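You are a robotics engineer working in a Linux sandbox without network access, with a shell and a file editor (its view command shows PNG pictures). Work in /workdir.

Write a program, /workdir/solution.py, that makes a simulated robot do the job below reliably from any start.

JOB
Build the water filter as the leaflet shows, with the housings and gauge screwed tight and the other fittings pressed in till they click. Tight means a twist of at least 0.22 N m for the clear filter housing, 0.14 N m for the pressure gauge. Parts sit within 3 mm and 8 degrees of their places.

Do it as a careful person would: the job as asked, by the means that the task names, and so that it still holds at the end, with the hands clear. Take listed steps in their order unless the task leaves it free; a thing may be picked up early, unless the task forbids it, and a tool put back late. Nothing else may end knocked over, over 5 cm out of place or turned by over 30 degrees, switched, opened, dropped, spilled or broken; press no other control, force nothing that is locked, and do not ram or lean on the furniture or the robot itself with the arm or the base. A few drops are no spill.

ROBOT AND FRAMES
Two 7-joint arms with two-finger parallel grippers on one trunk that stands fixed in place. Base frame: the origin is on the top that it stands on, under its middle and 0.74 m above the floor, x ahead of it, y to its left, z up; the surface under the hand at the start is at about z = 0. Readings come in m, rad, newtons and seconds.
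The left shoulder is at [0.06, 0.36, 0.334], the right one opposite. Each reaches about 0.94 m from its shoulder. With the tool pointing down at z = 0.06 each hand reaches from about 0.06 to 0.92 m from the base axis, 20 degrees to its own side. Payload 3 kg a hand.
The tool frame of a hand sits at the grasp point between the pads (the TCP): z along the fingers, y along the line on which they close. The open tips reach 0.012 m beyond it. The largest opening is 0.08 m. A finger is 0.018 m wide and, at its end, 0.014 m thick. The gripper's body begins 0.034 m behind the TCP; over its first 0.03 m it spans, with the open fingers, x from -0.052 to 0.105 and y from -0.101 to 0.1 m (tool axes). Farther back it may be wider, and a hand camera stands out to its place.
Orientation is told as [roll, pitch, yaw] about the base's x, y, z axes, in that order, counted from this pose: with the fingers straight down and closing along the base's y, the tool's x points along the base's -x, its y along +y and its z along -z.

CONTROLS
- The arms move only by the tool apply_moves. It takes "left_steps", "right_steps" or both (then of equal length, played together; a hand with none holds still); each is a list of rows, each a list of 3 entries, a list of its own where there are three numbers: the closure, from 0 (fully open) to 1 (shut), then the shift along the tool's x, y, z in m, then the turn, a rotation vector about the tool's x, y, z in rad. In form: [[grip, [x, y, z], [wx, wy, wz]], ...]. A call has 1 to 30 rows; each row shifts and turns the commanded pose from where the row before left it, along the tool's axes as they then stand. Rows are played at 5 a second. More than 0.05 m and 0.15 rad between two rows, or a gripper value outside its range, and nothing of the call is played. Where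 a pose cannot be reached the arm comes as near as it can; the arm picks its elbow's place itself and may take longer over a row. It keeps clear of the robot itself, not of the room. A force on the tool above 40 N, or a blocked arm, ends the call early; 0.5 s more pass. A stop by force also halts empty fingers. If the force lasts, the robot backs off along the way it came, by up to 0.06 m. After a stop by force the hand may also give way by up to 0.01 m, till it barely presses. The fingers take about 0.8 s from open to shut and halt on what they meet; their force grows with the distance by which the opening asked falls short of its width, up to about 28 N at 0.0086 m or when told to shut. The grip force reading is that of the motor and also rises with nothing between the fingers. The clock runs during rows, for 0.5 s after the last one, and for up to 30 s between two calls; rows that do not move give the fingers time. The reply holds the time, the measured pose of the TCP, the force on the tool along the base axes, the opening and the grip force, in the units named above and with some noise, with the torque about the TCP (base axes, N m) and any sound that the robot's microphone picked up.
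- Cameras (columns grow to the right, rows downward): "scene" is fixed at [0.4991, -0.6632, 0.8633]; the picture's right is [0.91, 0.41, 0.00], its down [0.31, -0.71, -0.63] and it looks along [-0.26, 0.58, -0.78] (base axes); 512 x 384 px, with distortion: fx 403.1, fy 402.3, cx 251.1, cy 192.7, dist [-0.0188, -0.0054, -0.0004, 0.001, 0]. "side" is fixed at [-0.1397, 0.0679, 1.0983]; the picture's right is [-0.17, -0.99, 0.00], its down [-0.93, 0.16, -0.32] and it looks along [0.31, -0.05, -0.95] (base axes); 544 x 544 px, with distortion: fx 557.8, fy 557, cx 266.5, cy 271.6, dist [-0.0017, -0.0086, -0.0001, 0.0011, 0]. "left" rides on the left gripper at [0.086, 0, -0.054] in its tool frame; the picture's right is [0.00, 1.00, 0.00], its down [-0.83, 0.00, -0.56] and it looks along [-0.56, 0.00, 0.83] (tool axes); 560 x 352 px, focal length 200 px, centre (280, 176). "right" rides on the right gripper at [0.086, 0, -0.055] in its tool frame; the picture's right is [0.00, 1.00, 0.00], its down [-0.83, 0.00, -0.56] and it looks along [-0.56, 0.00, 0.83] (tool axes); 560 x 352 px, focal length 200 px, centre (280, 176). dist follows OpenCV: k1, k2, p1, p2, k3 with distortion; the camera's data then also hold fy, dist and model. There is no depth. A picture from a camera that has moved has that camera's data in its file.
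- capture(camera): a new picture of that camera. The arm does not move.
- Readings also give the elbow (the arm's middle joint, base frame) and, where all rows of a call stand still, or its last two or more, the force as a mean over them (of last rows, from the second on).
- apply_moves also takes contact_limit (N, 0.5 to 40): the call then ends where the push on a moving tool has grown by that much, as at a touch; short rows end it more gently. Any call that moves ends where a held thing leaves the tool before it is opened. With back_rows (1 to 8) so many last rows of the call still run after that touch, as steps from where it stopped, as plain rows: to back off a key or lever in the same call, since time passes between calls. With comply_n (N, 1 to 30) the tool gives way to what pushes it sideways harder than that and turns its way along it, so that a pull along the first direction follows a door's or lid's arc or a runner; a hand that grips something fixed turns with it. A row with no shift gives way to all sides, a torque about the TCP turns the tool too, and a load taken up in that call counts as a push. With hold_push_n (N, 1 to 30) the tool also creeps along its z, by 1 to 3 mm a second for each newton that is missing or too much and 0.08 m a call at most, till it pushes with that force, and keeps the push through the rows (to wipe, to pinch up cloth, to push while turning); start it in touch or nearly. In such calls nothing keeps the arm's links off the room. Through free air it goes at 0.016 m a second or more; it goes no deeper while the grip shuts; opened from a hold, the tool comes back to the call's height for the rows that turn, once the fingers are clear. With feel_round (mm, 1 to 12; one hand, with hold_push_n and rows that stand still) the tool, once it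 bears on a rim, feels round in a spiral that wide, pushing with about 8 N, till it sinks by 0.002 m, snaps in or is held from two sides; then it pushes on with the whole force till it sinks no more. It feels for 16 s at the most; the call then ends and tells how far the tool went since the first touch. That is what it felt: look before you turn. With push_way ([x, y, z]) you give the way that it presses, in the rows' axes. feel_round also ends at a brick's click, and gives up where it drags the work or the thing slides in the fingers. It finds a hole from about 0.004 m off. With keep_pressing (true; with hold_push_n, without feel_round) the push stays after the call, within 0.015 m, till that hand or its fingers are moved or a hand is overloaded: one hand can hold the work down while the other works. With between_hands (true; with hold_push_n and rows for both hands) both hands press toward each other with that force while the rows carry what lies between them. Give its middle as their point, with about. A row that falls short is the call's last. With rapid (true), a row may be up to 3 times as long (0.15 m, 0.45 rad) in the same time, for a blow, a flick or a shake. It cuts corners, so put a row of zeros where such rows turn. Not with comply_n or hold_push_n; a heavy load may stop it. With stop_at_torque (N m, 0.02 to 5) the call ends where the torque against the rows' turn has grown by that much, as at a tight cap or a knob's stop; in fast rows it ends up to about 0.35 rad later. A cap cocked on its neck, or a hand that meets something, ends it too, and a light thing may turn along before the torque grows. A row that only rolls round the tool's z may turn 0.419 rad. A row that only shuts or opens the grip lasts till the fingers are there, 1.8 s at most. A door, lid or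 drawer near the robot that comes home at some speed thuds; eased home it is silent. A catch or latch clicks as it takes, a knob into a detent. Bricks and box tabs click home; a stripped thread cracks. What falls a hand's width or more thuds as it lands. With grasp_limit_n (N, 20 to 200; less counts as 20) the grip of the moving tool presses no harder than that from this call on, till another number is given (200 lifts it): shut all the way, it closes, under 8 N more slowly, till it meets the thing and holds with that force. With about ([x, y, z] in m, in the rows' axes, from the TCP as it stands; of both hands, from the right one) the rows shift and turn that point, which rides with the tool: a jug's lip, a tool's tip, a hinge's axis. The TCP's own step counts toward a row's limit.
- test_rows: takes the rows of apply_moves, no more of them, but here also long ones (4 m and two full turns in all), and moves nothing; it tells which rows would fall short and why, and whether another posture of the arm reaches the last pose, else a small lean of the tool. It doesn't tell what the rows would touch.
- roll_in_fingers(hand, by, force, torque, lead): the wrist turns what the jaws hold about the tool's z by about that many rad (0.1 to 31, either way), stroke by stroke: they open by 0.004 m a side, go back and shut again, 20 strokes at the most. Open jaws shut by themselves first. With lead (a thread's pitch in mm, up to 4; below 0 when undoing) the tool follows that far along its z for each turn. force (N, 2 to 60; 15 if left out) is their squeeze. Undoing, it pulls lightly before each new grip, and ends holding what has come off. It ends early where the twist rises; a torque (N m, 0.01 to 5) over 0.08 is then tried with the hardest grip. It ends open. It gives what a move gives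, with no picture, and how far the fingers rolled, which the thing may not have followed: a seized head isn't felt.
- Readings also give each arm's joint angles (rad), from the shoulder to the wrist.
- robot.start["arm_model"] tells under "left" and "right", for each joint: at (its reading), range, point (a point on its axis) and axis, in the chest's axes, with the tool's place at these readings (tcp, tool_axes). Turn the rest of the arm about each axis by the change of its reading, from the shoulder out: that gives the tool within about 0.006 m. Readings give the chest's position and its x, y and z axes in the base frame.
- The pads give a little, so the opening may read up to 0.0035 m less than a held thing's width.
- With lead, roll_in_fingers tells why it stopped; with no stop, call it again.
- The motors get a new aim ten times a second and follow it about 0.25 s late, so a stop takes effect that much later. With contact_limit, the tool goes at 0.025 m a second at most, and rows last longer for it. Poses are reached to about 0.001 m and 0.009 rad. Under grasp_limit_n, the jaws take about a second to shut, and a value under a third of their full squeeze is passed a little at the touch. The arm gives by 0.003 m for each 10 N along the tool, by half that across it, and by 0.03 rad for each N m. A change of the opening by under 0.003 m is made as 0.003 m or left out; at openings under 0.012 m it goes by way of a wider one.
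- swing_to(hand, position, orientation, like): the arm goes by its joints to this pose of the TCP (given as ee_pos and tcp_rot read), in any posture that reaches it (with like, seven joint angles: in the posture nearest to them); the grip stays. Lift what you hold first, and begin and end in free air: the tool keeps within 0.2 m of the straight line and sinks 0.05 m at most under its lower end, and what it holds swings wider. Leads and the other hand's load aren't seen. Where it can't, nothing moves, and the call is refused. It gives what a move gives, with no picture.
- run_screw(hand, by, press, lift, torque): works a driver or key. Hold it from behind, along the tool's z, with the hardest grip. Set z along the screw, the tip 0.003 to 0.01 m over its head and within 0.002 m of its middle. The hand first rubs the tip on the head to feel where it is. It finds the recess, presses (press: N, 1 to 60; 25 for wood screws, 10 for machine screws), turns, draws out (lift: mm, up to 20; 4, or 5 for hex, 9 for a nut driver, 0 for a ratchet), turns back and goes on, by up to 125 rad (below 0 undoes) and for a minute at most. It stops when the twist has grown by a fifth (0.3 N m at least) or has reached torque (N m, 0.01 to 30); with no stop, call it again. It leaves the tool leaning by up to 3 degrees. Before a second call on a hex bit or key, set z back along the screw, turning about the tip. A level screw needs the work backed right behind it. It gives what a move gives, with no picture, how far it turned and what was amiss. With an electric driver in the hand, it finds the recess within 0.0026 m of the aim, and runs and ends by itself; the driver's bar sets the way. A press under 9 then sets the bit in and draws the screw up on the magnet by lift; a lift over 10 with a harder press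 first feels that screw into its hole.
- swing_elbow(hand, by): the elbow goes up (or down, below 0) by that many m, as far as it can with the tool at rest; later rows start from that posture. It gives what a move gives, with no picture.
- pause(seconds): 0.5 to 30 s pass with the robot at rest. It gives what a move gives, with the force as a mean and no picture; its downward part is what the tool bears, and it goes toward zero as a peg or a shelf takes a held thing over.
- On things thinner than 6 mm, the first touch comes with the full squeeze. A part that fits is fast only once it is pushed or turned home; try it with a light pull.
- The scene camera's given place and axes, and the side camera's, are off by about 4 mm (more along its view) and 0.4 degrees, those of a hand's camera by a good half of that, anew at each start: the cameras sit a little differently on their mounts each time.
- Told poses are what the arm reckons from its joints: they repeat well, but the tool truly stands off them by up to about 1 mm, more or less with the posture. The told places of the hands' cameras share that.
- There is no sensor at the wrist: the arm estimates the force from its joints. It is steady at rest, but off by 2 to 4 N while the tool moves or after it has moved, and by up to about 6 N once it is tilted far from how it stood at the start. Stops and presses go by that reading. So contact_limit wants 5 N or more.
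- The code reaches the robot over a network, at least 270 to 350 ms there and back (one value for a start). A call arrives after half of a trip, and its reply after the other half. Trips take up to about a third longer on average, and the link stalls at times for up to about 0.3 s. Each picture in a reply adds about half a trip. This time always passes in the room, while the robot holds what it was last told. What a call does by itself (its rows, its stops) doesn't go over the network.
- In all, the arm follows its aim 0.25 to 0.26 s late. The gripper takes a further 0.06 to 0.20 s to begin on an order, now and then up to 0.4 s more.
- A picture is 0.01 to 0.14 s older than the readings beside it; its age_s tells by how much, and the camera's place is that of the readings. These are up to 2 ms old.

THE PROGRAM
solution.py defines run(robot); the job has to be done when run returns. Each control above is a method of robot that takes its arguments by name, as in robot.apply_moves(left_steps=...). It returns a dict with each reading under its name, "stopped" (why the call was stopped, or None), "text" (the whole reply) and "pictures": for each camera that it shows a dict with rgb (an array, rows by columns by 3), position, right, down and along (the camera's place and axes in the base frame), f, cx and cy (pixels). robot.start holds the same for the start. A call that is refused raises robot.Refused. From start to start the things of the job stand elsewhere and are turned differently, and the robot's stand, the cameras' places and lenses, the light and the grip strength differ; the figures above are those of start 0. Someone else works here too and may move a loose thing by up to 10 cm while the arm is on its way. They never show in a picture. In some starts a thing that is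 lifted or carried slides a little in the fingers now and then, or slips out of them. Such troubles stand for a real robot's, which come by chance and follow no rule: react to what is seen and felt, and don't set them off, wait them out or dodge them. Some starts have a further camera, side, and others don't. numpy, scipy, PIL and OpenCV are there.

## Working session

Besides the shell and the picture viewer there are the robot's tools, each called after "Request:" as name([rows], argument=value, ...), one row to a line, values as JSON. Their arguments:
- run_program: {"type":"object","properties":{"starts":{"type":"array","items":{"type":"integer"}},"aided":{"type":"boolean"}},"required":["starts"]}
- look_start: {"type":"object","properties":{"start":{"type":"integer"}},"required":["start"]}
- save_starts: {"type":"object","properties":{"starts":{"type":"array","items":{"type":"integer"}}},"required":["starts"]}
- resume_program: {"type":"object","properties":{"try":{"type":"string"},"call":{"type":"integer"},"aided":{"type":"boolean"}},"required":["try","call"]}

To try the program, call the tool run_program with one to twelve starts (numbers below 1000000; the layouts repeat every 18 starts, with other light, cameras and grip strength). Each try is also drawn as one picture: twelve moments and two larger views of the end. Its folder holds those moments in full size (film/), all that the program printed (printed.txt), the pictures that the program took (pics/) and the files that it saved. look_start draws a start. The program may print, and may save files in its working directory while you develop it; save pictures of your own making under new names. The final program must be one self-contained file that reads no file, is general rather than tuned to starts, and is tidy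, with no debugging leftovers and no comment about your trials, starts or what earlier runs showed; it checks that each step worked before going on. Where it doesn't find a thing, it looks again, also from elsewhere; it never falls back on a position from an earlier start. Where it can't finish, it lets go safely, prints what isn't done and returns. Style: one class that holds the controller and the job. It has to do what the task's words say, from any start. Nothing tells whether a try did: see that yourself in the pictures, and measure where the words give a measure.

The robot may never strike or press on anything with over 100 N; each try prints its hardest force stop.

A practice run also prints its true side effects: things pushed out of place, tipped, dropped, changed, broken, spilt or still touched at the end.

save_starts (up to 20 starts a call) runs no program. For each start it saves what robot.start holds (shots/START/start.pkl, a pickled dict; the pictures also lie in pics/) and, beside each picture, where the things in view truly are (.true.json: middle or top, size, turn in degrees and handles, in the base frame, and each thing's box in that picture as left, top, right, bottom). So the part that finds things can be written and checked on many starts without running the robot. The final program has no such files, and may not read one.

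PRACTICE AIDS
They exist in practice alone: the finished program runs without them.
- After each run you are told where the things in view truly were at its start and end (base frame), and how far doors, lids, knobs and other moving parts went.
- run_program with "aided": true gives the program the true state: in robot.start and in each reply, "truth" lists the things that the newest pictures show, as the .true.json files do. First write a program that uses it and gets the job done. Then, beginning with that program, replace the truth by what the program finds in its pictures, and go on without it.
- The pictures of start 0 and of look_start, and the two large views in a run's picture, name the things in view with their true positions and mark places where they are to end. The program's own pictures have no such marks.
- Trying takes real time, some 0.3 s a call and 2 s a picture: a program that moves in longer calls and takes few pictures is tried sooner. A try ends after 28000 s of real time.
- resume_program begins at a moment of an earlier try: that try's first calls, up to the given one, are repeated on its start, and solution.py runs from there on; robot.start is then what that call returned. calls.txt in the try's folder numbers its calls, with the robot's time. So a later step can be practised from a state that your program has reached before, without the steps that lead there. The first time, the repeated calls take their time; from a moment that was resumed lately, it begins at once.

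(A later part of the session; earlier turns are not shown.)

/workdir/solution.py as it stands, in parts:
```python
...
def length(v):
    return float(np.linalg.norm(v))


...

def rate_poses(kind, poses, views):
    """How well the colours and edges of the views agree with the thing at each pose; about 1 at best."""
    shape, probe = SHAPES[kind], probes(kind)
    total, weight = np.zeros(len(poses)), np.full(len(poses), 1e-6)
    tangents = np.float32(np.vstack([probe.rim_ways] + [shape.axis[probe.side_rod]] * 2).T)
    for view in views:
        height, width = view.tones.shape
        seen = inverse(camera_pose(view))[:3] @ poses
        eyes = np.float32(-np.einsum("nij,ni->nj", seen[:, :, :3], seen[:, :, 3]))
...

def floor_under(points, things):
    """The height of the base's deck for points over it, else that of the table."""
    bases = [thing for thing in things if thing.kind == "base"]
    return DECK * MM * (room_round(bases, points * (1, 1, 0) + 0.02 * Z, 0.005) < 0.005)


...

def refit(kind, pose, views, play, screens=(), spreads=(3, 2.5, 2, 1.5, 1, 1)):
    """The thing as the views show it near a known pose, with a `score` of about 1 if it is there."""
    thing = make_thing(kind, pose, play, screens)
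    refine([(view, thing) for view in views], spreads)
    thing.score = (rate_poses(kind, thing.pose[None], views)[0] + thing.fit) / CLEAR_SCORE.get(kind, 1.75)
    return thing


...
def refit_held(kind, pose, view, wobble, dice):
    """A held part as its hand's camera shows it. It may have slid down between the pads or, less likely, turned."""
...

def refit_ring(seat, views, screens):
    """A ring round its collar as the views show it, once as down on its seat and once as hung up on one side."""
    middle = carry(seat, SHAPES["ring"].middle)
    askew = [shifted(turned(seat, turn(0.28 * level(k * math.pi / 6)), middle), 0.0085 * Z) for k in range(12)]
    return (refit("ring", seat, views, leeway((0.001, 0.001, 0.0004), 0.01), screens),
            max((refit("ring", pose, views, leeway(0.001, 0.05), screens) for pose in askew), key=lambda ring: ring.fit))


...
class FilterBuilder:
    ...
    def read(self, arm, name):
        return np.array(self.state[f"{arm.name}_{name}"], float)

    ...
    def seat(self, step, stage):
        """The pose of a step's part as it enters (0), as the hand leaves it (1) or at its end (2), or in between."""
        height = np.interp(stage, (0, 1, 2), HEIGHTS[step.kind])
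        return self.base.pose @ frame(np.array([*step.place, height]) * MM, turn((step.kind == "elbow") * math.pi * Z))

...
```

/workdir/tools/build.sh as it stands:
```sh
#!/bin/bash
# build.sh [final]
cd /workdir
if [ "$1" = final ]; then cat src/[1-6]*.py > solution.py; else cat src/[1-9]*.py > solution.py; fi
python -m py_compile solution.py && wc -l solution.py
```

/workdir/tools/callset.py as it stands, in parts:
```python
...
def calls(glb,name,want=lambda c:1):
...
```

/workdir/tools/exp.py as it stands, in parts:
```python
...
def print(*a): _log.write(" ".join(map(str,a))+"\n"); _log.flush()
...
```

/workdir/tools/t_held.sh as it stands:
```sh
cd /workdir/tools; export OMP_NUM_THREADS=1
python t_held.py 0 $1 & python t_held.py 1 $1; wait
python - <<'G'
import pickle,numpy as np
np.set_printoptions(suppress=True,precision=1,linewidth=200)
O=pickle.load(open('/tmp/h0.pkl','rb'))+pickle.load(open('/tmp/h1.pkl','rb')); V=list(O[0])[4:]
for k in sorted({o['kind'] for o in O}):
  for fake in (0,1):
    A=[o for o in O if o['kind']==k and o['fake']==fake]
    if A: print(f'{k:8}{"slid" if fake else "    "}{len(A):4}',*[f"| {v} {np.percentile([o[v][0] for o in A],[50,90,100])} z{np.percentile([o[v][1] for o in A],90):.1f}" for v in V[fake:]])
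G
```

```bash
cd /workdir/tools; export OMP_NUM_THREADS=1; cat callset.py; cat rings.py; cat t_held.py | head -40; cat /tmp/v.py | head; ls -la ../view/*.pkl | grep -v found
```

```text
"""callset.py RUN...: stores args of refit_ring/refit_held/refit_near/search calls in RUN/callset.pkl; calls(glob,name) yields them with views rebuilt"""
import sys,os
from replay import *
NAMES=('refit_ring','refit_held','refit_near','search')
def extract(run):
    d,R=replies(run); G={'__name__':'sol'}; exec(compile(open(d+'/solution.py').read(),d+'/solution.py','exec'),G); D=G['_D']; out=[]
    rv=G['read_view']
    def rv2(*a): v=rv(*a); v.call=D.calls; return v
    G['read_view']=rv2
    def lite(a):
        if isinstance(a,list): return [lite(x) for x in a]
        if hasattr(a,'told'): return ('view',a.call,a.mount.error,a.tool,a.opening)
        if hasattr(a,'shape') and hasattr(a,'kind'): return ('thing',a.kind,a.pose)
        return a
    def hook(name):
        f=G[name]
        def g(*a):
            c=dict(name=name,run=run,call=D.calls,args=[lite(x) for x in a],truth=D.truth,by=sys._getframe(1).f_code.co_name); r=f(*a)
            if D.calls>28: out.append(c)
            return r
        G[name]=g
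    for n in NAMES:
        if n in G: hook(n)
    try: G['run'](Fake(R,int(os.environ.get('UPTO',1e9))),False)
    except Done as e: pass
    pickle.dump(out,open(d+'/callset.pkl','wb'))
def calls(glb,name,want=lambda c:1):
    from lib import read_view,Record,make_thing
    for f in sorted(glob.glob(f'/workdir/runs/{glb}/callset.pkl')):
        R=None
        for c in pickle.load(open(f,'rb')):
            c=Record(**c)
            if c.name!=name or not want(c): continue
            R=R or replies(c.run)[1]
            def full(a):
                if isinstance(a,list): return [full(x) for x in a]
                if isinstance(a,tuple) and len(a) and isinstance(a[0],str):
                    if a[0]=='thing': return make_thing(*a[1:])
                    p=list(dec(R[a[1]][2])['pictures'].values())[0]; v=read_view(p,Record(error=a[2],doubt=3),a[3],a[4]); v.raw=p['rgb']; return v
                return a
            c.args=[full(a) for a in c.args]; yield c
if __name__=='__main__':
    for r in sys.argv[1:]: extract(r)
import glob,re,sys
rows=[]
for f in sorted(glob.glob(f'/workdir/runs/{sys.argv[1]}/log.txt')):
    L=open(f).read().split('\n')
    for i,l in enumerate(L):
        if ' MOVE ring' in l and 'held' not in l:
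            j=next((j for j in range(i+1,len(L)) if ' MOVE ' in L[j] and 'held' not in L[j]),len(L)); T='\n'.join(L[i:j])
            ap=re.findall(r'approach ring.*err(\[.*?\])',T); ops=[float(x) for x in re.findall(r' op ([\d.]+)',T)]; ops=[o for o in ops if o<5]
            pr=re.findall(r'prior ring.*err(\[.*?\]) tilt [\d.]+/(\d+)',T); he=re.findall(r'held ring.*err(\[.*?\]) tilt ([\d.]+)',T); rf=re.findall(r'ringfit.*tilt [\d.]+/(\d+)',T)
            rows.append(f"gc{re.search(r'gc([.0-9]+)',l)[1]} t{re.search(r'tilt([0-9]+)',l)[1]} {f.split('start')[1][:-8]}@{l.split()[0]} {ap[-1] if ap else ''} op{ops[:1]+ops[-1:]} pr{pr[-1] if pr else ''} he{he[-1] if he else ''} -> {rf[:1]} {'DROP'*('slipped' in T)}".replace("'",""))
print('\n'.join(sorted(rows)))
"""offline test of refit_held variants (functions in /tmp/v.py): real cases and made-up slides"""
import sys
from lib import *
import heldset, lib
part=int(sys.argv[1]); kinds=sys.argv[2].split(',') if len(sys.argv)>2 else None
G=vars(lib); exec(open('/tmp/v.py').read(),G); out=[]
for i,c in enumerate(heldset.cases('0[12]*',kinds)):
    if i%2!=part or not c.true or c.n>4: continue
    if c.kind in COLLARS and i%6>1: continue
    v=c.get(); sh=SHAPES[c.kind]; pose=c.tool@inverse(c.grip); dice=np.random.default_rng(i)
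    true=np.array(c.true['centre'])-(pose[:3,:3]@np.array([1.7,0,3.3])*MM if c.kind=='spout' else 0)
    def err(P):
        t=angle_between(P[:3,2],Z)/DEG; dt=min(abs(t-c.true['tilt']),abs(180-t-c.true['tilt'])); e=(carry(P,sh.middle)-true)*1e3
        return [length(e[:2])+max(dt-0.5,0)*DEG*sh.reach*700,abs(e[2]),dt]
    for fake in (0,1):
        if fake and (c.kind=='ring' or c.n>1 or length(carry(pose,sh.middle)-true)>0.005): continue
        P=shifted(pose,fake*dice.uniform(0.005,0.01 if sh.reach<0.04 else 0.025)*Z); o=dict(run=c.run,call=c.call,kind='cart' if c.kind in COLLARS else c.kind,fake=fake,prior=err(P))
        for name,f in G['VARIANTS'].items(): t=f(c,P,v,dice); o[name]=err(t.pose)+[t.score]
        out.append(o)
pickle.dump(out,open(f'/tmp/h{part}.pkl','wb'))
def new_held(kind, pose, view, dice, wobble, S=0.001, K=0.03):
    def oddity(poses):
        moves = (poses @ np.append(local(pose, pivot), 1))[:, :3] - pivot
        turns = Rotation.from_matrix(poses[:, :3, :3] @ pose[:3, :3].T).as_rotvec()
        sizes = np.hstack([moves @ axes, turns @ axes]) / spreads
        sizes[:, 2] = sizes[:, 2].clip(-3)
        sizes[:, 5] *= kind not in ROUND
        return K * np.log1p(sizes ** 2).sum(1)

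    def fitted(guess):
-rw-r--r-- 1 agent agent     8994 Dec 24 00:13 ../view/cal.pkl
-rw-r--r-- 1 agent agent 94902807 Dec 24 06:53 ../view/ringset.pkl
-rw-r--r-- 1 agent agent      858 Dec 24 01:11 ../view/walls.pkl
```

```bash
cd /workdir/tools; export OMP_NUM_THREADS=1; cat > /tmp/v.py <<'E'
_old=open('/workdir/runs/020_start90/solution.py').read()
_O=dict(globals())
for _a,_b in (('def rate_poses','def floor_under'),('def refit(','def refit_ring')):
    exec(_old[_old.index(_a):_old.index(_b)],_O)
def _w(c): return 0.03 if c.kind=='ring' else 0.02
VARIANTS=dict(old=lambda c,P,v,d:_O['refit_held'](c.kind,P,v,_w(c),d), new=lambda c,P,v,d:refit_held(c.kind,P,v,_w(c),d))
E
cat > /tmp/a.py <<'E'
from lib import *
import callset
rows=[]
for c in callset.calls('020*','refit_ring'):
    d,h=refit_ring(*c.args); seat=c.args[0]
    T=[t for t in c.truth if 'ring' in t['name']]
    t=min(T,key=lambda t:length(np.array(t['centre'])-seat[:3,3])) if T else None
    rows.append((round(d.score-h.score,2),round(max(d.match,h.match),2),t and (t['tilt'],round(length((np.array(t['centre'])-seat[:3,3])[:2])*1000))))
print(*[f"{a} {b} {c};" for a,b,c in sorted(rows,key=lambda r:r[0])])
E
python < /tmp/a.py; time bash t_held.sh
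```

```text
-0.8 0.83 (13, 1); -0.73 0.83 (13, 0); -0.68 0.89 (16, 1); -0.63 0.84 (16, 2); -0.6 0.91 (16, 0); -0.59 0.9 (12, 1); -0.59 0.87 (16, 1); -0.58 0.88 (14, 1); -0.57 0.9 (16, 1); -0.54 0.84 (17, 1); -0.48 0.95 (12, 0); -0.46 0.78 (11, 1); -0.46 0.87 (16, 1); -0.4 0.86 (11, 0); -0.29 0.93 (16, 0); -0.23 0.14 (8, 2); -0.23 0.92 (11, 0); -0.05 0.18 (24, 15); -0.03 0.16 (26, 8); -0.02 0.82 (0, 0); 0.01 0.75 (0, 1); 0.08 0.82 (0, 1); 0.11 0.85 (0, 1); 0.15 0.76 (0, 0); 0.16 0.85 (0, 2); 0.17 0.87 (0, 1); 0.18 0.85 (0, 1); 0.2 0.87 (0, 1); 0.21 0.8 (0, 1); 0.22 0.9 (0, 1); 0.23 0.82 (0, 1); 0.24 0.77 (0, 2); 0.26 0.87 (0, 2); 0.28 0.74 (0, 1); 0.29 0.87 (0, 1); 0.29 0.8 (0, 2); 0.29 0.82 (0, 1); 0.3 0.74 (0, 2); 0.32 0.76 (0, 1); 0.32 0.74 (0, 1); 0.32 0.8 (0, 1); 0.32 0.85 (0, 0); 0.33 0.83 (0, 1); 0.33 0.79 (0, 1); 0.34 0.79 (0, 1); 0.35 0.86 (0, 1); 0.36 0.79 (0, 1); 0.37 0.82 (0, 1); 0.37 0.78 (0, 1); 0.38 0.8 (0, 1); 0.38 0.84 (0, 2); 0.38 0.76 (0, 1); 0.39 0.74 (0, 1); 0.41 0.8 (0, 1); 0.42 0.84 (0, 1); 0.42 0.78 (0, 2); 0.43 0.77 (0, 1); 0.44 0.82 (0, 1); 0.45 0.85 (0, 1); 0.46 0.82 (0, 1); 0.46 0.8 (0, 1); 0.47 0.83 (0, 2); 0.47 0.8 (0, 2); 0.47 0.8 (0, 0); 0.47 0.8 (0, 0); 0.49 0.77 (0, 1); 0.49 0.79 (0, 0); 0.53 0.76 (0, 3); 0.56 0.83 (0, 2); 0.63 0.8 (0, 1);
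cart          35 | prior [0.9 1.6 2.9] z1.7 | old [1.  1.6 2.2] z1.2 | new [0.9 1.3 2.6] z1.3
cart    slid  15 | old [0.9 1.9 2.1] z1.1 | new [1.  1.9 2.1] z1.0
elbow         85 | prior [1.6 4.  7.7] z2.4 | old [1.1 3.4 4.7] z1.9 | new [1.2 3.2 7.3] z1.7
elbow   slid  31 | old [1.  2.4 2.9] z6.0 | new [0.9 2.2 3.3] z3.1
gauge         54 | prior [1.  2.3 3. ] z2.1 | old [1.5 2.4 2.7] z1.5 | new [1.5 2.4 3.1] z1.7
gauge   slid  26 | old [1.6 2.5 2.6] z1.6 | new [1.6 2.7 3. ] z1.7
housing      108 | prior [ 1.   2.7 18.1] z1.6 | old [ 1.3  2.6 17. ] z1.6 | new [ 1.2  2.5 17.3] z1.5
housing slid  51 | old [1.2 2.5 8.2] z3.4 | new [1.4 2.7 4.1] z3.5
knob          26 | prior [0.8 2.4 3.6] z1.9 | old [0.6 1.2 1.7] z2.4 | new [0.8 1.2 1.6] z2.4
knob    slid  11 | old [1.  1.4 1.5] z3.4 | new [0.9 1.5 2.3] z3.2
ring         113 | prior [1.9 4.2 5.8] z1.9 | old [1.2 2.  5.3] z2.2 | new [1.2 2.2 5.2] z2.1
spout         23 | prior [ 1.6  8.9 13. ] z3.5 | old [ 1.5 11.9 20.5] z3.9 | new [ 1.5  9.5 12.9] z3.5
spout   slid   9 | old [0.9 3.3 5.9] z4.7 | new [0.8 2.7 6.2] z5.0
stopper       32 | prior [0.7 1.3 2.3] z1.6 | old [0.8 1.3 1.6] z1.5 | new [0.9 1.6 3.7] z1.5
stopper slid  11 | old [0.8 1.8 2. ] z8.6 | new [0.9 1.8 2.8] z6.1
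real	0m40.081s
user	1m18.792s
sys	0m0.472s
```

```bash
cd /workdir; grep -h "fit check_seat" runs/0{18,19,20}*/log.txt | awk '{print $5,$6,$7}' | sort -k3 | awk 'NR<14{printf "%s; ",$0}'; tools/build.sh
```

```text
housing s0.69 f0.36; housing s0.60 f0.40; housing s0.71 f0.44; housing s0.77 f0.49; housing s0.67 f0.53; housing s0.82 f0.54; housing s0.66 f0.55; housing s0.79 f0.55; housing s0.80 f0.55; housing s0.78 f0.56; housing s0.83 f0.56; housing s0.86 f0.56; housing s0.70 f0.58; 2334 solution.py
```

Request:
run_program(starts=[108,110,118,119,111,112,113,114,117,125], aided=true)

```text
start 108: the program ran to its end; ended at 231 s after 103 calls; force stops 0; side effects: none; picture: runs/021_start108/film.png
truly, at the start (base frame, m): filter base middle [0.212, -0.034, 0.029], turned -5.0 degrees; orange sealing ring middle [0.178, 0.362, 0.017], turned -87.0 degrees; cream sediment filter middle [0.305, -0.43, 0.054], turned 100.0 degrees; orange sealing ring middle [0.182, 0.278, 0.017], turned -87.0 degrees; black carbon filter middle [0.386, -0.33, 0.054], turned -176.0 degrees; orange sealing ring middle [0.187, 0.194, 0.017], turned -87.0 degrees; green mineral filter middle [0.257, -0.269, 0.054], turned 101.0 degrees; clear filter housing middle [0.342, 0.373, 0.064], turned -87.0 degrees; clear filter housing middle [0.347, 0.288, 0.064], turned -87.0 degrees; clear filter housing middle [0.322, 0.189, 0.064], turned -165.0 degrees; white inlet elbow middle [0.284, 0.368, 0.016], turned 63.0 degrees; pressure gauge middle [0.214, -0.356, 0.022], turned -127.0 degrees; red flush stopper middle [0.233, 0.298, 0.021], turned 48.0 degrees; blue flow knob middle [0.204, -0.182, 0.015], turned 157.0 degrees; steel filter spout middle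 [0.368, -0.409, 0.089], turned -90.0 degrees; water filter leaflet middle [0.522, -0.062, 0.133], turned -90.0 degrees
truly, at the end (base frame, m): filter base middle [0.212, -0.034, 0.029], turned -5.0 degrees; orange sealing ring middle [0.198, 0.358, 0.014], turned -105.0 degrees; cream sediment filter middle [0.305, -0.43, 0.054], turned 100.0 degrees; orange sealing ring middle [0.214, -0.01, 0.036], turned -90.0 degrees; black carbon filter middle [0.386, -0.33, 0.054], turned -176.0 degrees; orange sealing ring middle [0.129, -0.002, 0.036], turned 31.0 degrees; green mineral filter middle [0.257, -0.269, 0.054], turned 101.0 degrees; clear filter housing middle [0.504, 0.29, 0.056], turned -147.0 degrees; clear filter housing middle [0.347, 0.288, 0.064], turned -87.0 degrees; clear filter housing middle [0.322, 0.189, 0.064], turned -165.0 degrees; white inlet elbow middle [0.284, 0.368, 0.016], turned 63.0 degrees; pressure gauge middle [0.214, -0.356, 0.022], turned -127.0 degrees; red flush stopper middle [0.233, 0.298, 0.021], turned 48.0 degrees; blue flow knob middle [0.204, -0.182, 0.015], turned 157.0 degrees; steel filter spout middle [0.368, -0.409, 0.089], turned -90.0 degrees
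Not done: ring, cream, black, green, housing, housing, housing, elbow, gauge, stopper, knob, spout (there is no free way for the arm).

start 110: the program ran to its end; ended at 984 s after 425 calls; force stops 0; side effects: none; picture: runs/021_start110/film.png
truly, at the start (base frame, m): filter base middle [0.338, 0.046, 0.029], turned 11.0 degrees; orange sealing ring middle [0.265, 0.405, 0.017], turned -92.0 degrees; cream sediment filter middle [0.43, -0.192, 0.054], turned -107.0 degrees; orange sealing ring middle [0.263, 0.321, 0.017], turned -92.0 degrees; black carbon filter middle [0.374, -0.394, 0.054], turned -171.0 degrees; orange sealing ring middle [0.26, 0.237, 0.017], turned -92.0 degrees; green mineral filter middle [0.338, -0.331, 0.054], turned 43.0 degrees; clear filter housing middle [0.446, 0.514, 0.028], turned 179.0 degrees; clear filter housing middle [0.362, 0.51, 0.028], turned 91.0 degrees; clear filter housing middle [0.464, 0.225, 0.064], turned -13.0 degrees; white inlet elbow middle [0.374, 0.38, 0.016], turned 38.0 degrees; pressure gauge middle [0.248, -0.292, 0.025], turned -15.0 degrees; red flush stopper middle [0.338, 0.233, 0.021], turned -172.0 degrees; blue flow knob middle [0.271, -0.165, 0.019], turned -92.0 degrees; steel filter spout middle [0.457, -0.361, 0.089], turned -90.0 degrees; water filter leaflet middle [0.634, 0.06, 0.133], turned -93.0 degrees
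truly, at the end (base frame, m): filter base middle [0.337, 0.047, 0.029], turned 11.0 degrees; orange sealing ring middle [0.417, 0.087, 0.036], turned -23.0 degrees; cream sediment filter middle [0.248, 0.054, 0.083], turned -92.0 degrees; orange sealing ring middle [0.333, 0.07, 0.036], turned -37.0 degrees; black carbon filter middle [0.333, 0.07, 0.083], turned -7.0 degrees; orange sealing ring middle [0.249, 0.053, 0.036], turned -62.0 degrees; green mineral filter middle [0.417, 0.087, 0.083], turned -2.0 degrees; clear filter housing middle [0.332, 0.07, 0.094], turned 173.0 degrees; clear filter housing middle [0.417, 0.087, 0.094], turned -68.0 degrees; clear filter housing middle [0.248, 0.054, 0.094], turned -5.0 degrees; white inlet elbow middle [0.219, -0.022, 0.055], turned 12.0 degrees; pressure gauge middle [0.287, -0.008, 0.053], turned -76.0 degrees; red flush stopper middle [0.346, 0.004, 0.048], turned 83.0 degrees; blue flow knob middle [0.404, 0.015, 0.051], turned -122.0 degrees; steel filter spout middle [0.49, 0.033, 0.115], turned 12.0 degrees

start 118: the program ran to its end; ended at 1028 s after 439 calls; force stops 0; side effects: none; picture: runs/021_start118/film.png
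truly, at the start (base frame, m): filter base middle [0.288, -0.079, 0.029], turned -154.0 degrees; orange sealing ring middle [0.218, 0.297, 0.017], turned -89.0 degrees; cream sediment filter middle [0.266, -0.439, 0.054], turned 90.0 degrees; orange sealing ring middle [0.219, 0.213, 0.017], turned -89.0 degrees; black carbon filter middle [0.406, -0.382, 0.054], turned -18.0 degrees; orange sealing ring middle [0.22, 0.129, 0.017], turned -89.0 degrees; green mineral filter middle [0.364, -0.286, 0.054], turned -31.0 degrees; clear filter housing middle [0.305, 0.415, 0.028], turned -175.0 degrees; clear filter housing middle [0.414, 0.241, 0.064], turned -177.0 degrees; clear filter housing middle [0.326, 0.098, 0.064], turned -1.0 degrees; white inlet elbow middle [0.395, 0.154, 0.016], turned 159.0 degrees; pressure gauge middle [0.238, -0.346, 0.025], turned 79.0 degrees; red flush stopper middle [0.305, 0.209, 0.021], turned 147.0 degrees; blue flow knob middle [0.188, -0.299, 0.015], turned -79.0 degrees; steel filter spout middle [0.381, -0.481, 0.089], turned -102.0 degrees; water filter leaflet middle [0.578, 0.017, 0.133], turned -94.0 degrees
truly, at the end (base frame, m): filter base middle [0.287, -0.079, 0.029], turned -154.0 degrees; orange sealing ring middle [0.22, -0.138, 0.036], turned -30.0 degrees; cream sediment filter middle [0.376, -0.063, 0.083], turned 165.0 degrees; orange sealing ring middle [0.375, -0.063, 0.036], turned 45.0 degrees; black carbon filter middle [0.298, -0.101, 0.083], turned 119.0 degrees; orange sealing ring middle [0.298, -0.101, 0.036], turned 47.0 degrees; green mineral filter middle [0.22, -0.138, 0.083], turned -61.0 degrees; clear filter housing middle [0.22, -0.138, 0.094], turned 29.0 degrees; clear filter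 housing middle [0.298, -0.101, 0.094], turned 175.0 degrees; clear filter housing middle [0.375, -0.063, 0.094], turned -24.0 degrees; white inlet elbow middle [0.385, 0.017, 0.055], turned -152.0 degrees; pressure gauge middle [0.322, -0.013, 0.053], turned 169.0 degrees; red flush stopper middle [0.268, -0.04, 0.048], turned -93.0 degrees; blue flow knob middle [0.214, -0.066, 0.051], turned 68.0 degrees; steel filter spout middle [0.136, -0.104, 0.115], turned -153.0 degrees

start 119: the program ran to its end; ended at 979 s after 427 calls; force stops 0; side effects: none; picture: runs/021_start119/film.png
truly, at the start (base frame, m): filter base middle [0.343, -0.057, 0.029], turned 159.0 degrees; orange sealing ring middle [0.277, 0.364, 0.017], turned -94.0 degrees; cream sediment filter middle [0.299, -0.441, 0.054], turned 161.0 degrees; orange sealing ring middle [0.271, 0.28, 0.017], turned -94.0 degrees; black carbon filter middle [0.345, -0.275, 0.054], turned 5.0 degrees; orange sealing ring middle [0.265, 0.196, 0.017], turned -94.0 degrees; green mineral filter middle [0.44, -0.238, 0.054], turned -177.0 degrees; clear filter housing middle [0.428, 0.379, 0.064], turned -118.0 degrees; clear filter housing middle [0.469, 0.271, 0.064], turned 42.0 degrees; clear filter housing middle [0.442, 0.148, 0.064], turned -141.0 degrees; white inlet elbow middle [0.353, 0.171, 0.016], turned 128.0 degrees; pressure gauge middle [0.247, -0.329, 0.027], turned -96.0 degrees; red flush stopper middle [0.333, 0.234, 0.021], turned 31.0 degrees; blue flow knob middle [0.255, -0.252, 0.019], turned -96.0 degrees; steel filter spout middle [0.411, -0.423, 0.089], turned -96.0 degrees; water filter leaflet middle [0.629, -0.033, 0.133], turned -88.0 degrees
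truly, at the end (base frame, m): filter base middle [0.343, -0.058, 0.029], turned 159.0 degrees; orange sealing ring middle [0.254, -0.049, 0.036], turned -20.0 degrees; cream sediment filter middle [0.414, -0.111, 0.083], turned -154.0 degrees; orange sealing ring middle [0.334, -0.08, 0.036], turned 40.0 degrees; black carbon filter middle [0.334, -0.081, 0.083], turned -70.0 degrees; orange sealing ring middle [0.415, -0.112, 0.036], turned -30.0 degrees; green mineral filter middle [0.254, -0.05, 0.083], turned -132.0 degrees; clear filter housing middle [0.254, -0.05, 0.094], turned -151.0 degrees; clear filter housing middle [0.334, -0.081, 0.094], turned -10.0 degrees; clear filter housing middle [0.414, -0.112, 0.094], turned -177.0 degrees; white inlet elbow middle [0.479, -0.064, 0.055], turned 159.0 degrees; pressure gauge middle [0.414, -0.039, 0.053], turned -51.0 degrees; red flush stopper middle [0.358, -0.017, 0.048], turned 135.0 degrees; blue flow knob middle [0.302, 0.004, 0.051], turned -36.0 degrees; steel filter spout middle [0.221, 0.035, 0.115], turned 160.0 degrees

start 111: the program ran to its end; ended at 978 s after 435 calls; force stops 1, the hardest at 40 N; side effects: none; picture: runs/021_start111/film.png
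truly, at the start (base frame, m): filter base middle [0.286, 0.072, 0.029], turned -81.0 degrees; orange sealing ring middle [0.28, 0.459, 0.017], turned -90.0 degrees; cream sediment filter middle [0.452, -0.175, 0.054], turned 69.0 degrees; orange sealing ring middle [0.28, 0.375, 0.017], turned -90.0 degrees; black carbon filter middle [0.362, -0.286, 0.054], turned 142.0 degrees; orange sealing ring middle [0.28, 0.291, 0.017], turned -90.0 degrees; green mineral filter middle [0.331, -0.357, 0.054], turned -20.0 degrees; clear filter housing middle [0.547, 0.512, 0.028], turned 116.0 degrees; clear filter housing middle [0.445, 0.375, 0.064], turned -90.0 degrees; clear filter housing middle [0.388, 0.099, 0.028], turned -165.0 degrees; white inlet elbow middle [0.362, 0.488, 0.016], turned -49.0 degrees; pressure gauge middle [0.255, -0.213, 0.025], turned 63.0 degrees; red flush stopper middle [0.385, 0.357, 0.021], turned -100.0 degrees; blue flow knob middle [0.256, -0.133, 0.019], turned 123.0 degrees; steel filter spout middle [0.457, -0.311, 0.089], turned -90.0 degrees; water filter leaflet middle [0.636, 0.065, 0.133], turned -88.0 degrees
truly, at the end (base frame, m): filter base middle [0.286, 0.072, 0.029], turned -82.0 degrees; orange sealing ring middle [0.296, 0.16, 0.036], turned 121.0 degrees; cream sediment filter middle [0.297, 0.161, 0.083], turned 113.0 degrees; orange sealing ring middle [0.322, -0.01, 0.036], turned -24.0 degrees; black carbon filter middle [0.309, 0.075, 0.083], turned -143.0 degrees; orange sealing ring middle [0.31, 0.075, 0.036], turned -52.0 degrees; green mineral filter middle [0.322, -0.01, 0.083], turned -95.0 degrees; clear filter housing middle [0.309, 0.075, 0.094], turned -56.0 degrees; clear filter housing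 middle [0.297, 0.16, 0.094], turned -143.0 degrees; clear filter housing middle [0.322, -0.01, 0.094], turned 76.0 degrees; white inlet elbow middle [0.223, 0.193, 0.055], turned -82.0 degrees; pressure gauge middle [0.233, 0.124, 0.053], turned -148.0 degrees; red flush stopper middle [0.242, 0.065, 0.048], turned 109.0 degrees; blue flow knob middle [0.251, 0.006, 0.051], turned 33.0 degrees; steel filter spout middle [0.264, -0.08, 0.115], turned -81.0 degrees

start 112: the program ran to its end; ended at 1048 s after 442 calls; force stops 0; side effects: none; picture: runs/021_start112/film.png
truly, at the start (base frame, m): filter base middle [0.274, 0.03, 0.029], turned -2.0 degrees; orange sealing ring middle [0.23, 0.409, 0.017], turned -90.0 degrees; cream sediment filter middle [0.265, -0.383, 0.054], turned 116.0 degrees; orange sealing ring middle [0.23, 0.325, 0.017], turned -90.0 degrees; black carbon filter middle [0.302, -0.297, 0.054], turned -60.0 degrees; orange sealing ring middle [0.23, 0.241, 0.017], turned -90.0 degrees; green mineral filter middle [0.411, -0.242, 0.054], turned -167.0 degrees; clear filter housing middle [0.45, 0.508, 0.028], turned 147.0 degrees; clear filter housing middle [0.395, 0.325, 0.064], turned -90.0 degrees; clear filter housing middle [0.429, 0.23, 0.064], turned -95.0 degrees; white inlet elbow middle [0.333, 0.45, 0.016], turned -87.0 degrees; pressure gauge middle [0.21, -0.271, 0.025], turned -32.0 degrees; red flush stopper middle [0.327, 0.327, 0.021], turned 138.0 degrees; blue flow knob middle [0.183, -0.17, 0.016], turned -162.0 degrees; steel filter spout middle [0.407, -0.361, 0.089], turned -90.0 degrees; water filter leaflet middle [0.582, 0.004, 0.133], turned -92.0 degrees
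truly, at the end (base frame, m): filter base middle [0.273, 0.029, 0.029], turned -1.0 degrees; orange sealing ring middle [0.274, 0.054, 0.036], turned 152.0 degrees; cream sediment filter middle [0.187, 0.055, 0.083], turned 42.0 degrees; orange sealing ring middle [0.359, 0.051, 0.036], turned -50.0 degrees; black carbon filter middle [0.273, 0.053, 0.083], turned -105.0 degrees; orange sealing ring middle [0.187, 0.054, 0.036], turned 44.0 degrees; green mineral filter middle [0.359, 0.051, 0.083], turned 164.0 degrees; clear filter housing middle [0.359, 0.052, 0.094], turned 178.0 degrees; clear filter housing middle [0.273, 0.053, 0.094], turned -157.0 degrees; clear filter housing middle [0.187, 0.055, 0.094], turned -89.0 degrees; white inlet elbow middle [0.142, -0.012, 0.055], turned 0.0 degrees; pressure gauge middle [0.212, -0.013, 0.053], turned -106.0 degrees; red flush stopper middle [0.272, -0.015, 0.048], turned 63.0 degrees; blue flow knob middle [0.332, -0.016, 0.051], turned 131.0 degrees; steel filter spout middle [0.419, -0.017, 0.115], turned 0.0 degrees

start 113: the program ran to its end; ended at 1277 s after 599 calls; force stops 1, the hardest at 40 N; side effects: none; picture: runs/021_start113/film.png
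truly, at the start (base frame, m): filter base middle [0.285, -0.001, 0.029], turned 14.0 degrees; orange sealing ring middle [0.288, 0.405, 0.017], turned -90.0 degrees; cream sediment filter middle [0.326, -0.467, 0.02], turned 95.0 degrees; orange sealing ring middle [0.288, 0.321, 0.017], turned -90.0 degrees; black carbon filter middle [0.414, -0.204, 0.054], turned 128.0 degrees; orange sealing ring middle [0.288, 0.237, 0.017], turned -90.0 degrees; green mineral filter middle [0.403, -0.291, 0.054], turned -92.0 degrees; clear filter housing middle [0.464, 0.366, 0.064], turned 22.0 degrees; clear filter housing middle [0.567, 0.281, 0.028], turned -1.0 degrees; clear filter housing middle [0.527, 0.114, 0.028], turned -163.0 degrees; white inlet elbow middle [0.354, 0.219, 0.016], turned 58.0 degrees; pressure gauge middle [0.23, -0.22, 0.017], turned -19.0 degrees; red flush stopper middle [0.394, 0.334, 0.021], turned 173.0 degrees; blue flow knob middle [0.279, -0.148, 0.016], turned -98.0 degrees; steel filter spout middle [0.452, -0.364, 0.089], turned -92.0 degrees; water filter leaflet middle [0.644, -0.011, 0.133], turned -90.0 degrees
truly, at the end (base frame, m): filter base middle [0.283, 0.0, 0.029], turned 14.0 degrees; orange sealing ring middle [0.36, 0.045, 0.036], turned 81.0 degrees; cream sediment filter middle [0.194, 0.003, 0.083], turned -162.0 degrees; orange sealing ring middle [0.277, 0.024, 0.036], turned -121.0 degrees; black carbon filter middle [0.277, 0.023, 0.083], turned 113.0 degrees; orange sealing ring middle [0.194, 0.002, 0.036], turned 45.0 degrees; green mineral filter middle [0.361, 0.044, 0.083], turned -121.0 degrees; clear filter housing middle [0.194, 0.002, 0.094], turned -62.0 degrees; clear filter housing middle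 [0.277, 0.024, 0.094], turned 50.0 degrees; clear filter housing middle [0.361, 0.045, 0.094], turned -101.0 degrees; white inlet elbow middle [0.169, -0.075, 0.055], turned 14.0 degrees; pressure gauge middle [0.236, -0.057, 0.053], turned 147.0 degrees; red flush stopper middle [0.294, -0.042, 0.048], turned 110.0 degrees; blue flow knob middle [0.352, -0.027, 0.051], turned -65.0 degrees; steel filter spout middle [0.437, -0.006, 0.115], turned 14.0 degrees

start 114: the program ran to its end; ended at 1169 s after 488 calls; force stops 1, the hardest at 40 N; side effects: none; picture: runs/021_start114/film.png
truly, at the start (base frame, m): filter base middle [0.244, 0.075, 0.029], turned -6.0 degrees; orange sealing ring middle [0.23, 0.459, 0.017], turned -90.0 degrees; cream sediment filter middle [0.502, -0.174, 0.02], turned 87.0 degrees; orange sealing ring middle [0.23, 0.375, 0.017], turned -90.0 degrees; black carbon filter middle [0.277, -0.339, 0.054], turned -150.0 degrees; orange sealing ring middle [0.23, 0.291, 0.017], turned -90.0 degrees; green mineral filter middle [0.352, -0.24, 0.054], turned -63.0 degrees; clear filter housing middle [0.513, 0.519, 0.028], turned 110.0 degrees; clear filter housing middle [0.316, 0.275, 0.064], turned -150.0 degrees; clear filter housing middle [0.416, 0.152, 0.028], turned -136.0 degrees; white inlet elbow middle [0.376, 0.458, 0.016], turned 84.0 degrees; pressure gauge middle [0.21, -0.207, 0.025], turned -8.0 degrees; red flush stopper middle [0.313, 0.376, 0.021], turned -70.0 degrees; blue flow knob middle [0.182, -0.078, 0.011], turned -85.0 degrees; steel filter spout middle [0.407, -0.311, 0.089], turned -90.0 degrees; water filter leaflet middle [0.587, 0.106, 0.133], turned -91.0 degrees
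truly, at the end (base frame, m): filter base middle [0.245, 0.077, 0.029], turned -6.0 degrees; orange sealing ring middle [0.162, 0.11, 0.036], turned -164.0 degrees; cream sediment filter middle [0.162, 0.11, 0.083], turned -1.0 degrees; orange sealing ring middle [0.248, 0.101, 0.036], turned -173.0 degrees; black carbon filter middle [0.248, 0.101, 0.083], turned 150.0 degrees; orange sealing ring middle [0.334, 0.092, 0.036], turned 174.0 degrees; green mineral filter middle [0.334, 0.092, 0.083], turned 71.0 degrees; clear filter housing middle [0.248, 0.1, 0.094], turned -120.0 degrees; clear filter housing middle [0.162, 0.109, 0.094], turned -36.0 degrees; clear filter housing middle [0.333, 0.092, 0.094], turned 50.0 degrees; white inlet elbow middle [0.283, 0.333, 0.016], turned -47.0 degrees; pressure gauge middle [0.21, -0.207, 0.025], turned -8.0 degrees; red flush stopper middle [0.311, 0.417, 0.021], turned -115.0 degrees; blue flow knob middle [0.182, -0.078, 0.011], turned -85.0 degrees; steel filter spout middle [0.408, -0.312, 0.089], turned -90.0 degrees; grey parts board middle [0.304, 0.359, 0.011], turned -91.0 degrees
Not done: elbow, gauge, stopper, knob, spout (the arm did not get through).
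The left arm is not clear yet: the arm did not get through.
The left arm is not clear yet: the arm did not get through.
The left arm is not clear yet: the arm did not get through.
The left arm is not clear yet: the arm did not get through.

start 117: the program ran to its end; ended at 1079 s after 478 calls; force stops 0; side effects: none; picture: runs/021_start117/film.png
truly, at the start (base frame, m): filter base middle [0.249, -0.002, 0.029], turned -180.0 degrees; orange sealing ring middle [0.226, 0.367, 0.017], turned -95.0 degrees; cream sediment filter middle [0.475, -0.221, 0.047], turned 53.0 degrees; orange sealing ring middle [0.218, 0.284, 0.017], turned -95.0 degrees; black carbon filter middle [0.313, -0.24, 0.054], turned -169.0 degrees; orange sealing ring middle [0.211, 0.2, 0.017], turned -95.0 degrees; green mineral filter middle [0.311, -0.297, 0.054], turned 83.0 degrees; clear filter housing middle [0.379, 0.343, 0.064], turned 82.0 degrees; clear filter housing middle [0.309, 0.158, 0.064], turned -7.0 degrees; clear filter housing middle [0.41, 0.172, 0.064], turned 32.0 degrees; white inlet elbow middle [0.324, 0.368, 0.016], turned -96.0 degrees; pressure gauge middle [0.213, -0.329, 0.025], turned 33.0 degrees; red flush stopper middle [0.294, 0.225, 0.024], turned -95.0 degrees; blue flow knob middle [0.18, -0.255, 0.015], turned 127.0 degrees; steel filter spout middle [0.407, -0.411, 0.089], turned -90.0 degrees; water filter leaflet middle [0.584, -0.059, 0.133], turned -91.0 degrees
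truly, at the end (base frame, m): filter base middle [0.249, -0.004, 0.029], turned 180.0 degrees; orange sealing ring middle [0.162, -0.028, 0.036], turned -43.0 degrees; cream sediment filter middle [0.334, -0.029, 0.083], turned 163.0 degrees; orange sealing ring middle [0.334, -0.029, 0.036], turned 27.0 degrees; black carbon filter middle [0.249, -0.029, 0.083], turned -35.0 degrees; orange sealing ring middle [0.249, -0.028, 0.036], turned 137.0 degrees; green mineral filter middle [0.163, -0.027, 0.083], turned -83.0 degrees; clear filter housing middle [0.163, -0.028, 0.094], turned 0.0 degrees; clear filter housing middle [0.335, -0.029, 0.094], turned -10.0 degrees; clear filter housing middle [0.249, -0.028, 0.094], turned 8.0 degrees; white inlet elbow middle [0.379, 0.039, 0.055], turned -180.0 degrees; pressure gauge middle [0.309, 0.039, 0.053], turned 105.0 degrees; red flush stopper middle [0.249, 0.04, 0.048], turned -6.0 degrees; blue flow knob middle [0.189, 0.04, 0.051], turned -156.0 degrees; steel filter spout middle [0.102, 0.04, 0.115], turned -180.0 degrees

start 125: the program ran to its end; ended at 1138 s after 513 calls; force stops 0; side effects: none; picture: runs/021_start125/film.png
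truly, at the start (base frame, m): filter base middle [0.328, 0.042, 0.029], turned -28.0 degrees; orange sealing ring middle [0.262, 0.463, 0.017], turned -86.0 degrees; cream sediment filter middle [0.444, -0.201, 0.054], turned 109.0 degrees; orange sealing ring middle [0.268, 0.379, 0.017], turned -86.0 degrees; black carbon filter middle [0.361, -0.247, 0.054], turned 25.0 degrees; orange sealing ring middle [0.273, 0.295, 0.017], turned -86.0 degrees; green mineral filter middle [0.274, -0.323, 0.054], turned -108.0 degrees; clear filter housing middle [0.428, 0.495, 0.064], turned -70.0 degrees; clear filter housing middle [0.544, 0.409, 0.028], turned -85.0 degrees; clear filter housing middle [0.403, 0.181, 0.028], turned 176.0 degrees; white inlet elbow middle [0.346, 0.517, 0.013], turned -81.0 degrees; pressure gauge middle [0.27, -0.197, 0.025], turned 91.0 degrees; red flush stopper middle [0.349, 0.392, 0.021], turned -72.0 degrees; blue flow knob middle [0.273, -0.129, 0.019], turned -35.0 degrees; steel filter spout middle [0.46, -0.315, 0.089], turned -91.0 degrees; water filter leaflet middle [0.617, 0.132, 0.133], turned -90.0 degrees
truly, at the end (base frame, m): filter base middle [0.328, 0.041, 0.029], turned -28.0 degrees; orange sealing ring middle [0.34, 0.063, 0.036], turned 84.0 degrees; cream sediment filter middle [0.263, 0.103, 0.083], turned 138.0 degrees; orange sealing ring middle [0.416, 0.022, 0.036], turned -23.0 degrees; black carbon filter middle [0.34, 0.062, 0.083], turned 11.0 degrees; orange sealing ring middle [0.263, 0.102, 0.036], turned -11.0 degrees; green mineral filter middle [0.416, 0.023, 0.083], turned -167.0 degrees; clear filter housing middle [0.263, 0.102, 0.094], turned -136.0 degrees; clear filter housing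 middle [0.416, 0.022, 0.094], turned 75.0 degrees; clear filter housing middle [0.339, 0.062, 0.094], turned -162.0 degrees; white inlet elbow middle [0.193, 0.062, 0.055], turned -28.0 degrees; pressure gauge middle [0.255, 0.03, 0.053], turned -29.0 degrees; red flush stopper middle [0.308, 0.002, 0.048], turned -146.0 degrees; blue flow knob middle [0.361, -0.026, 0.051], turned -96.0 degrees; steel filter spout middle [0.438, -0.066, 0.115], turned -28.0 degrees
```

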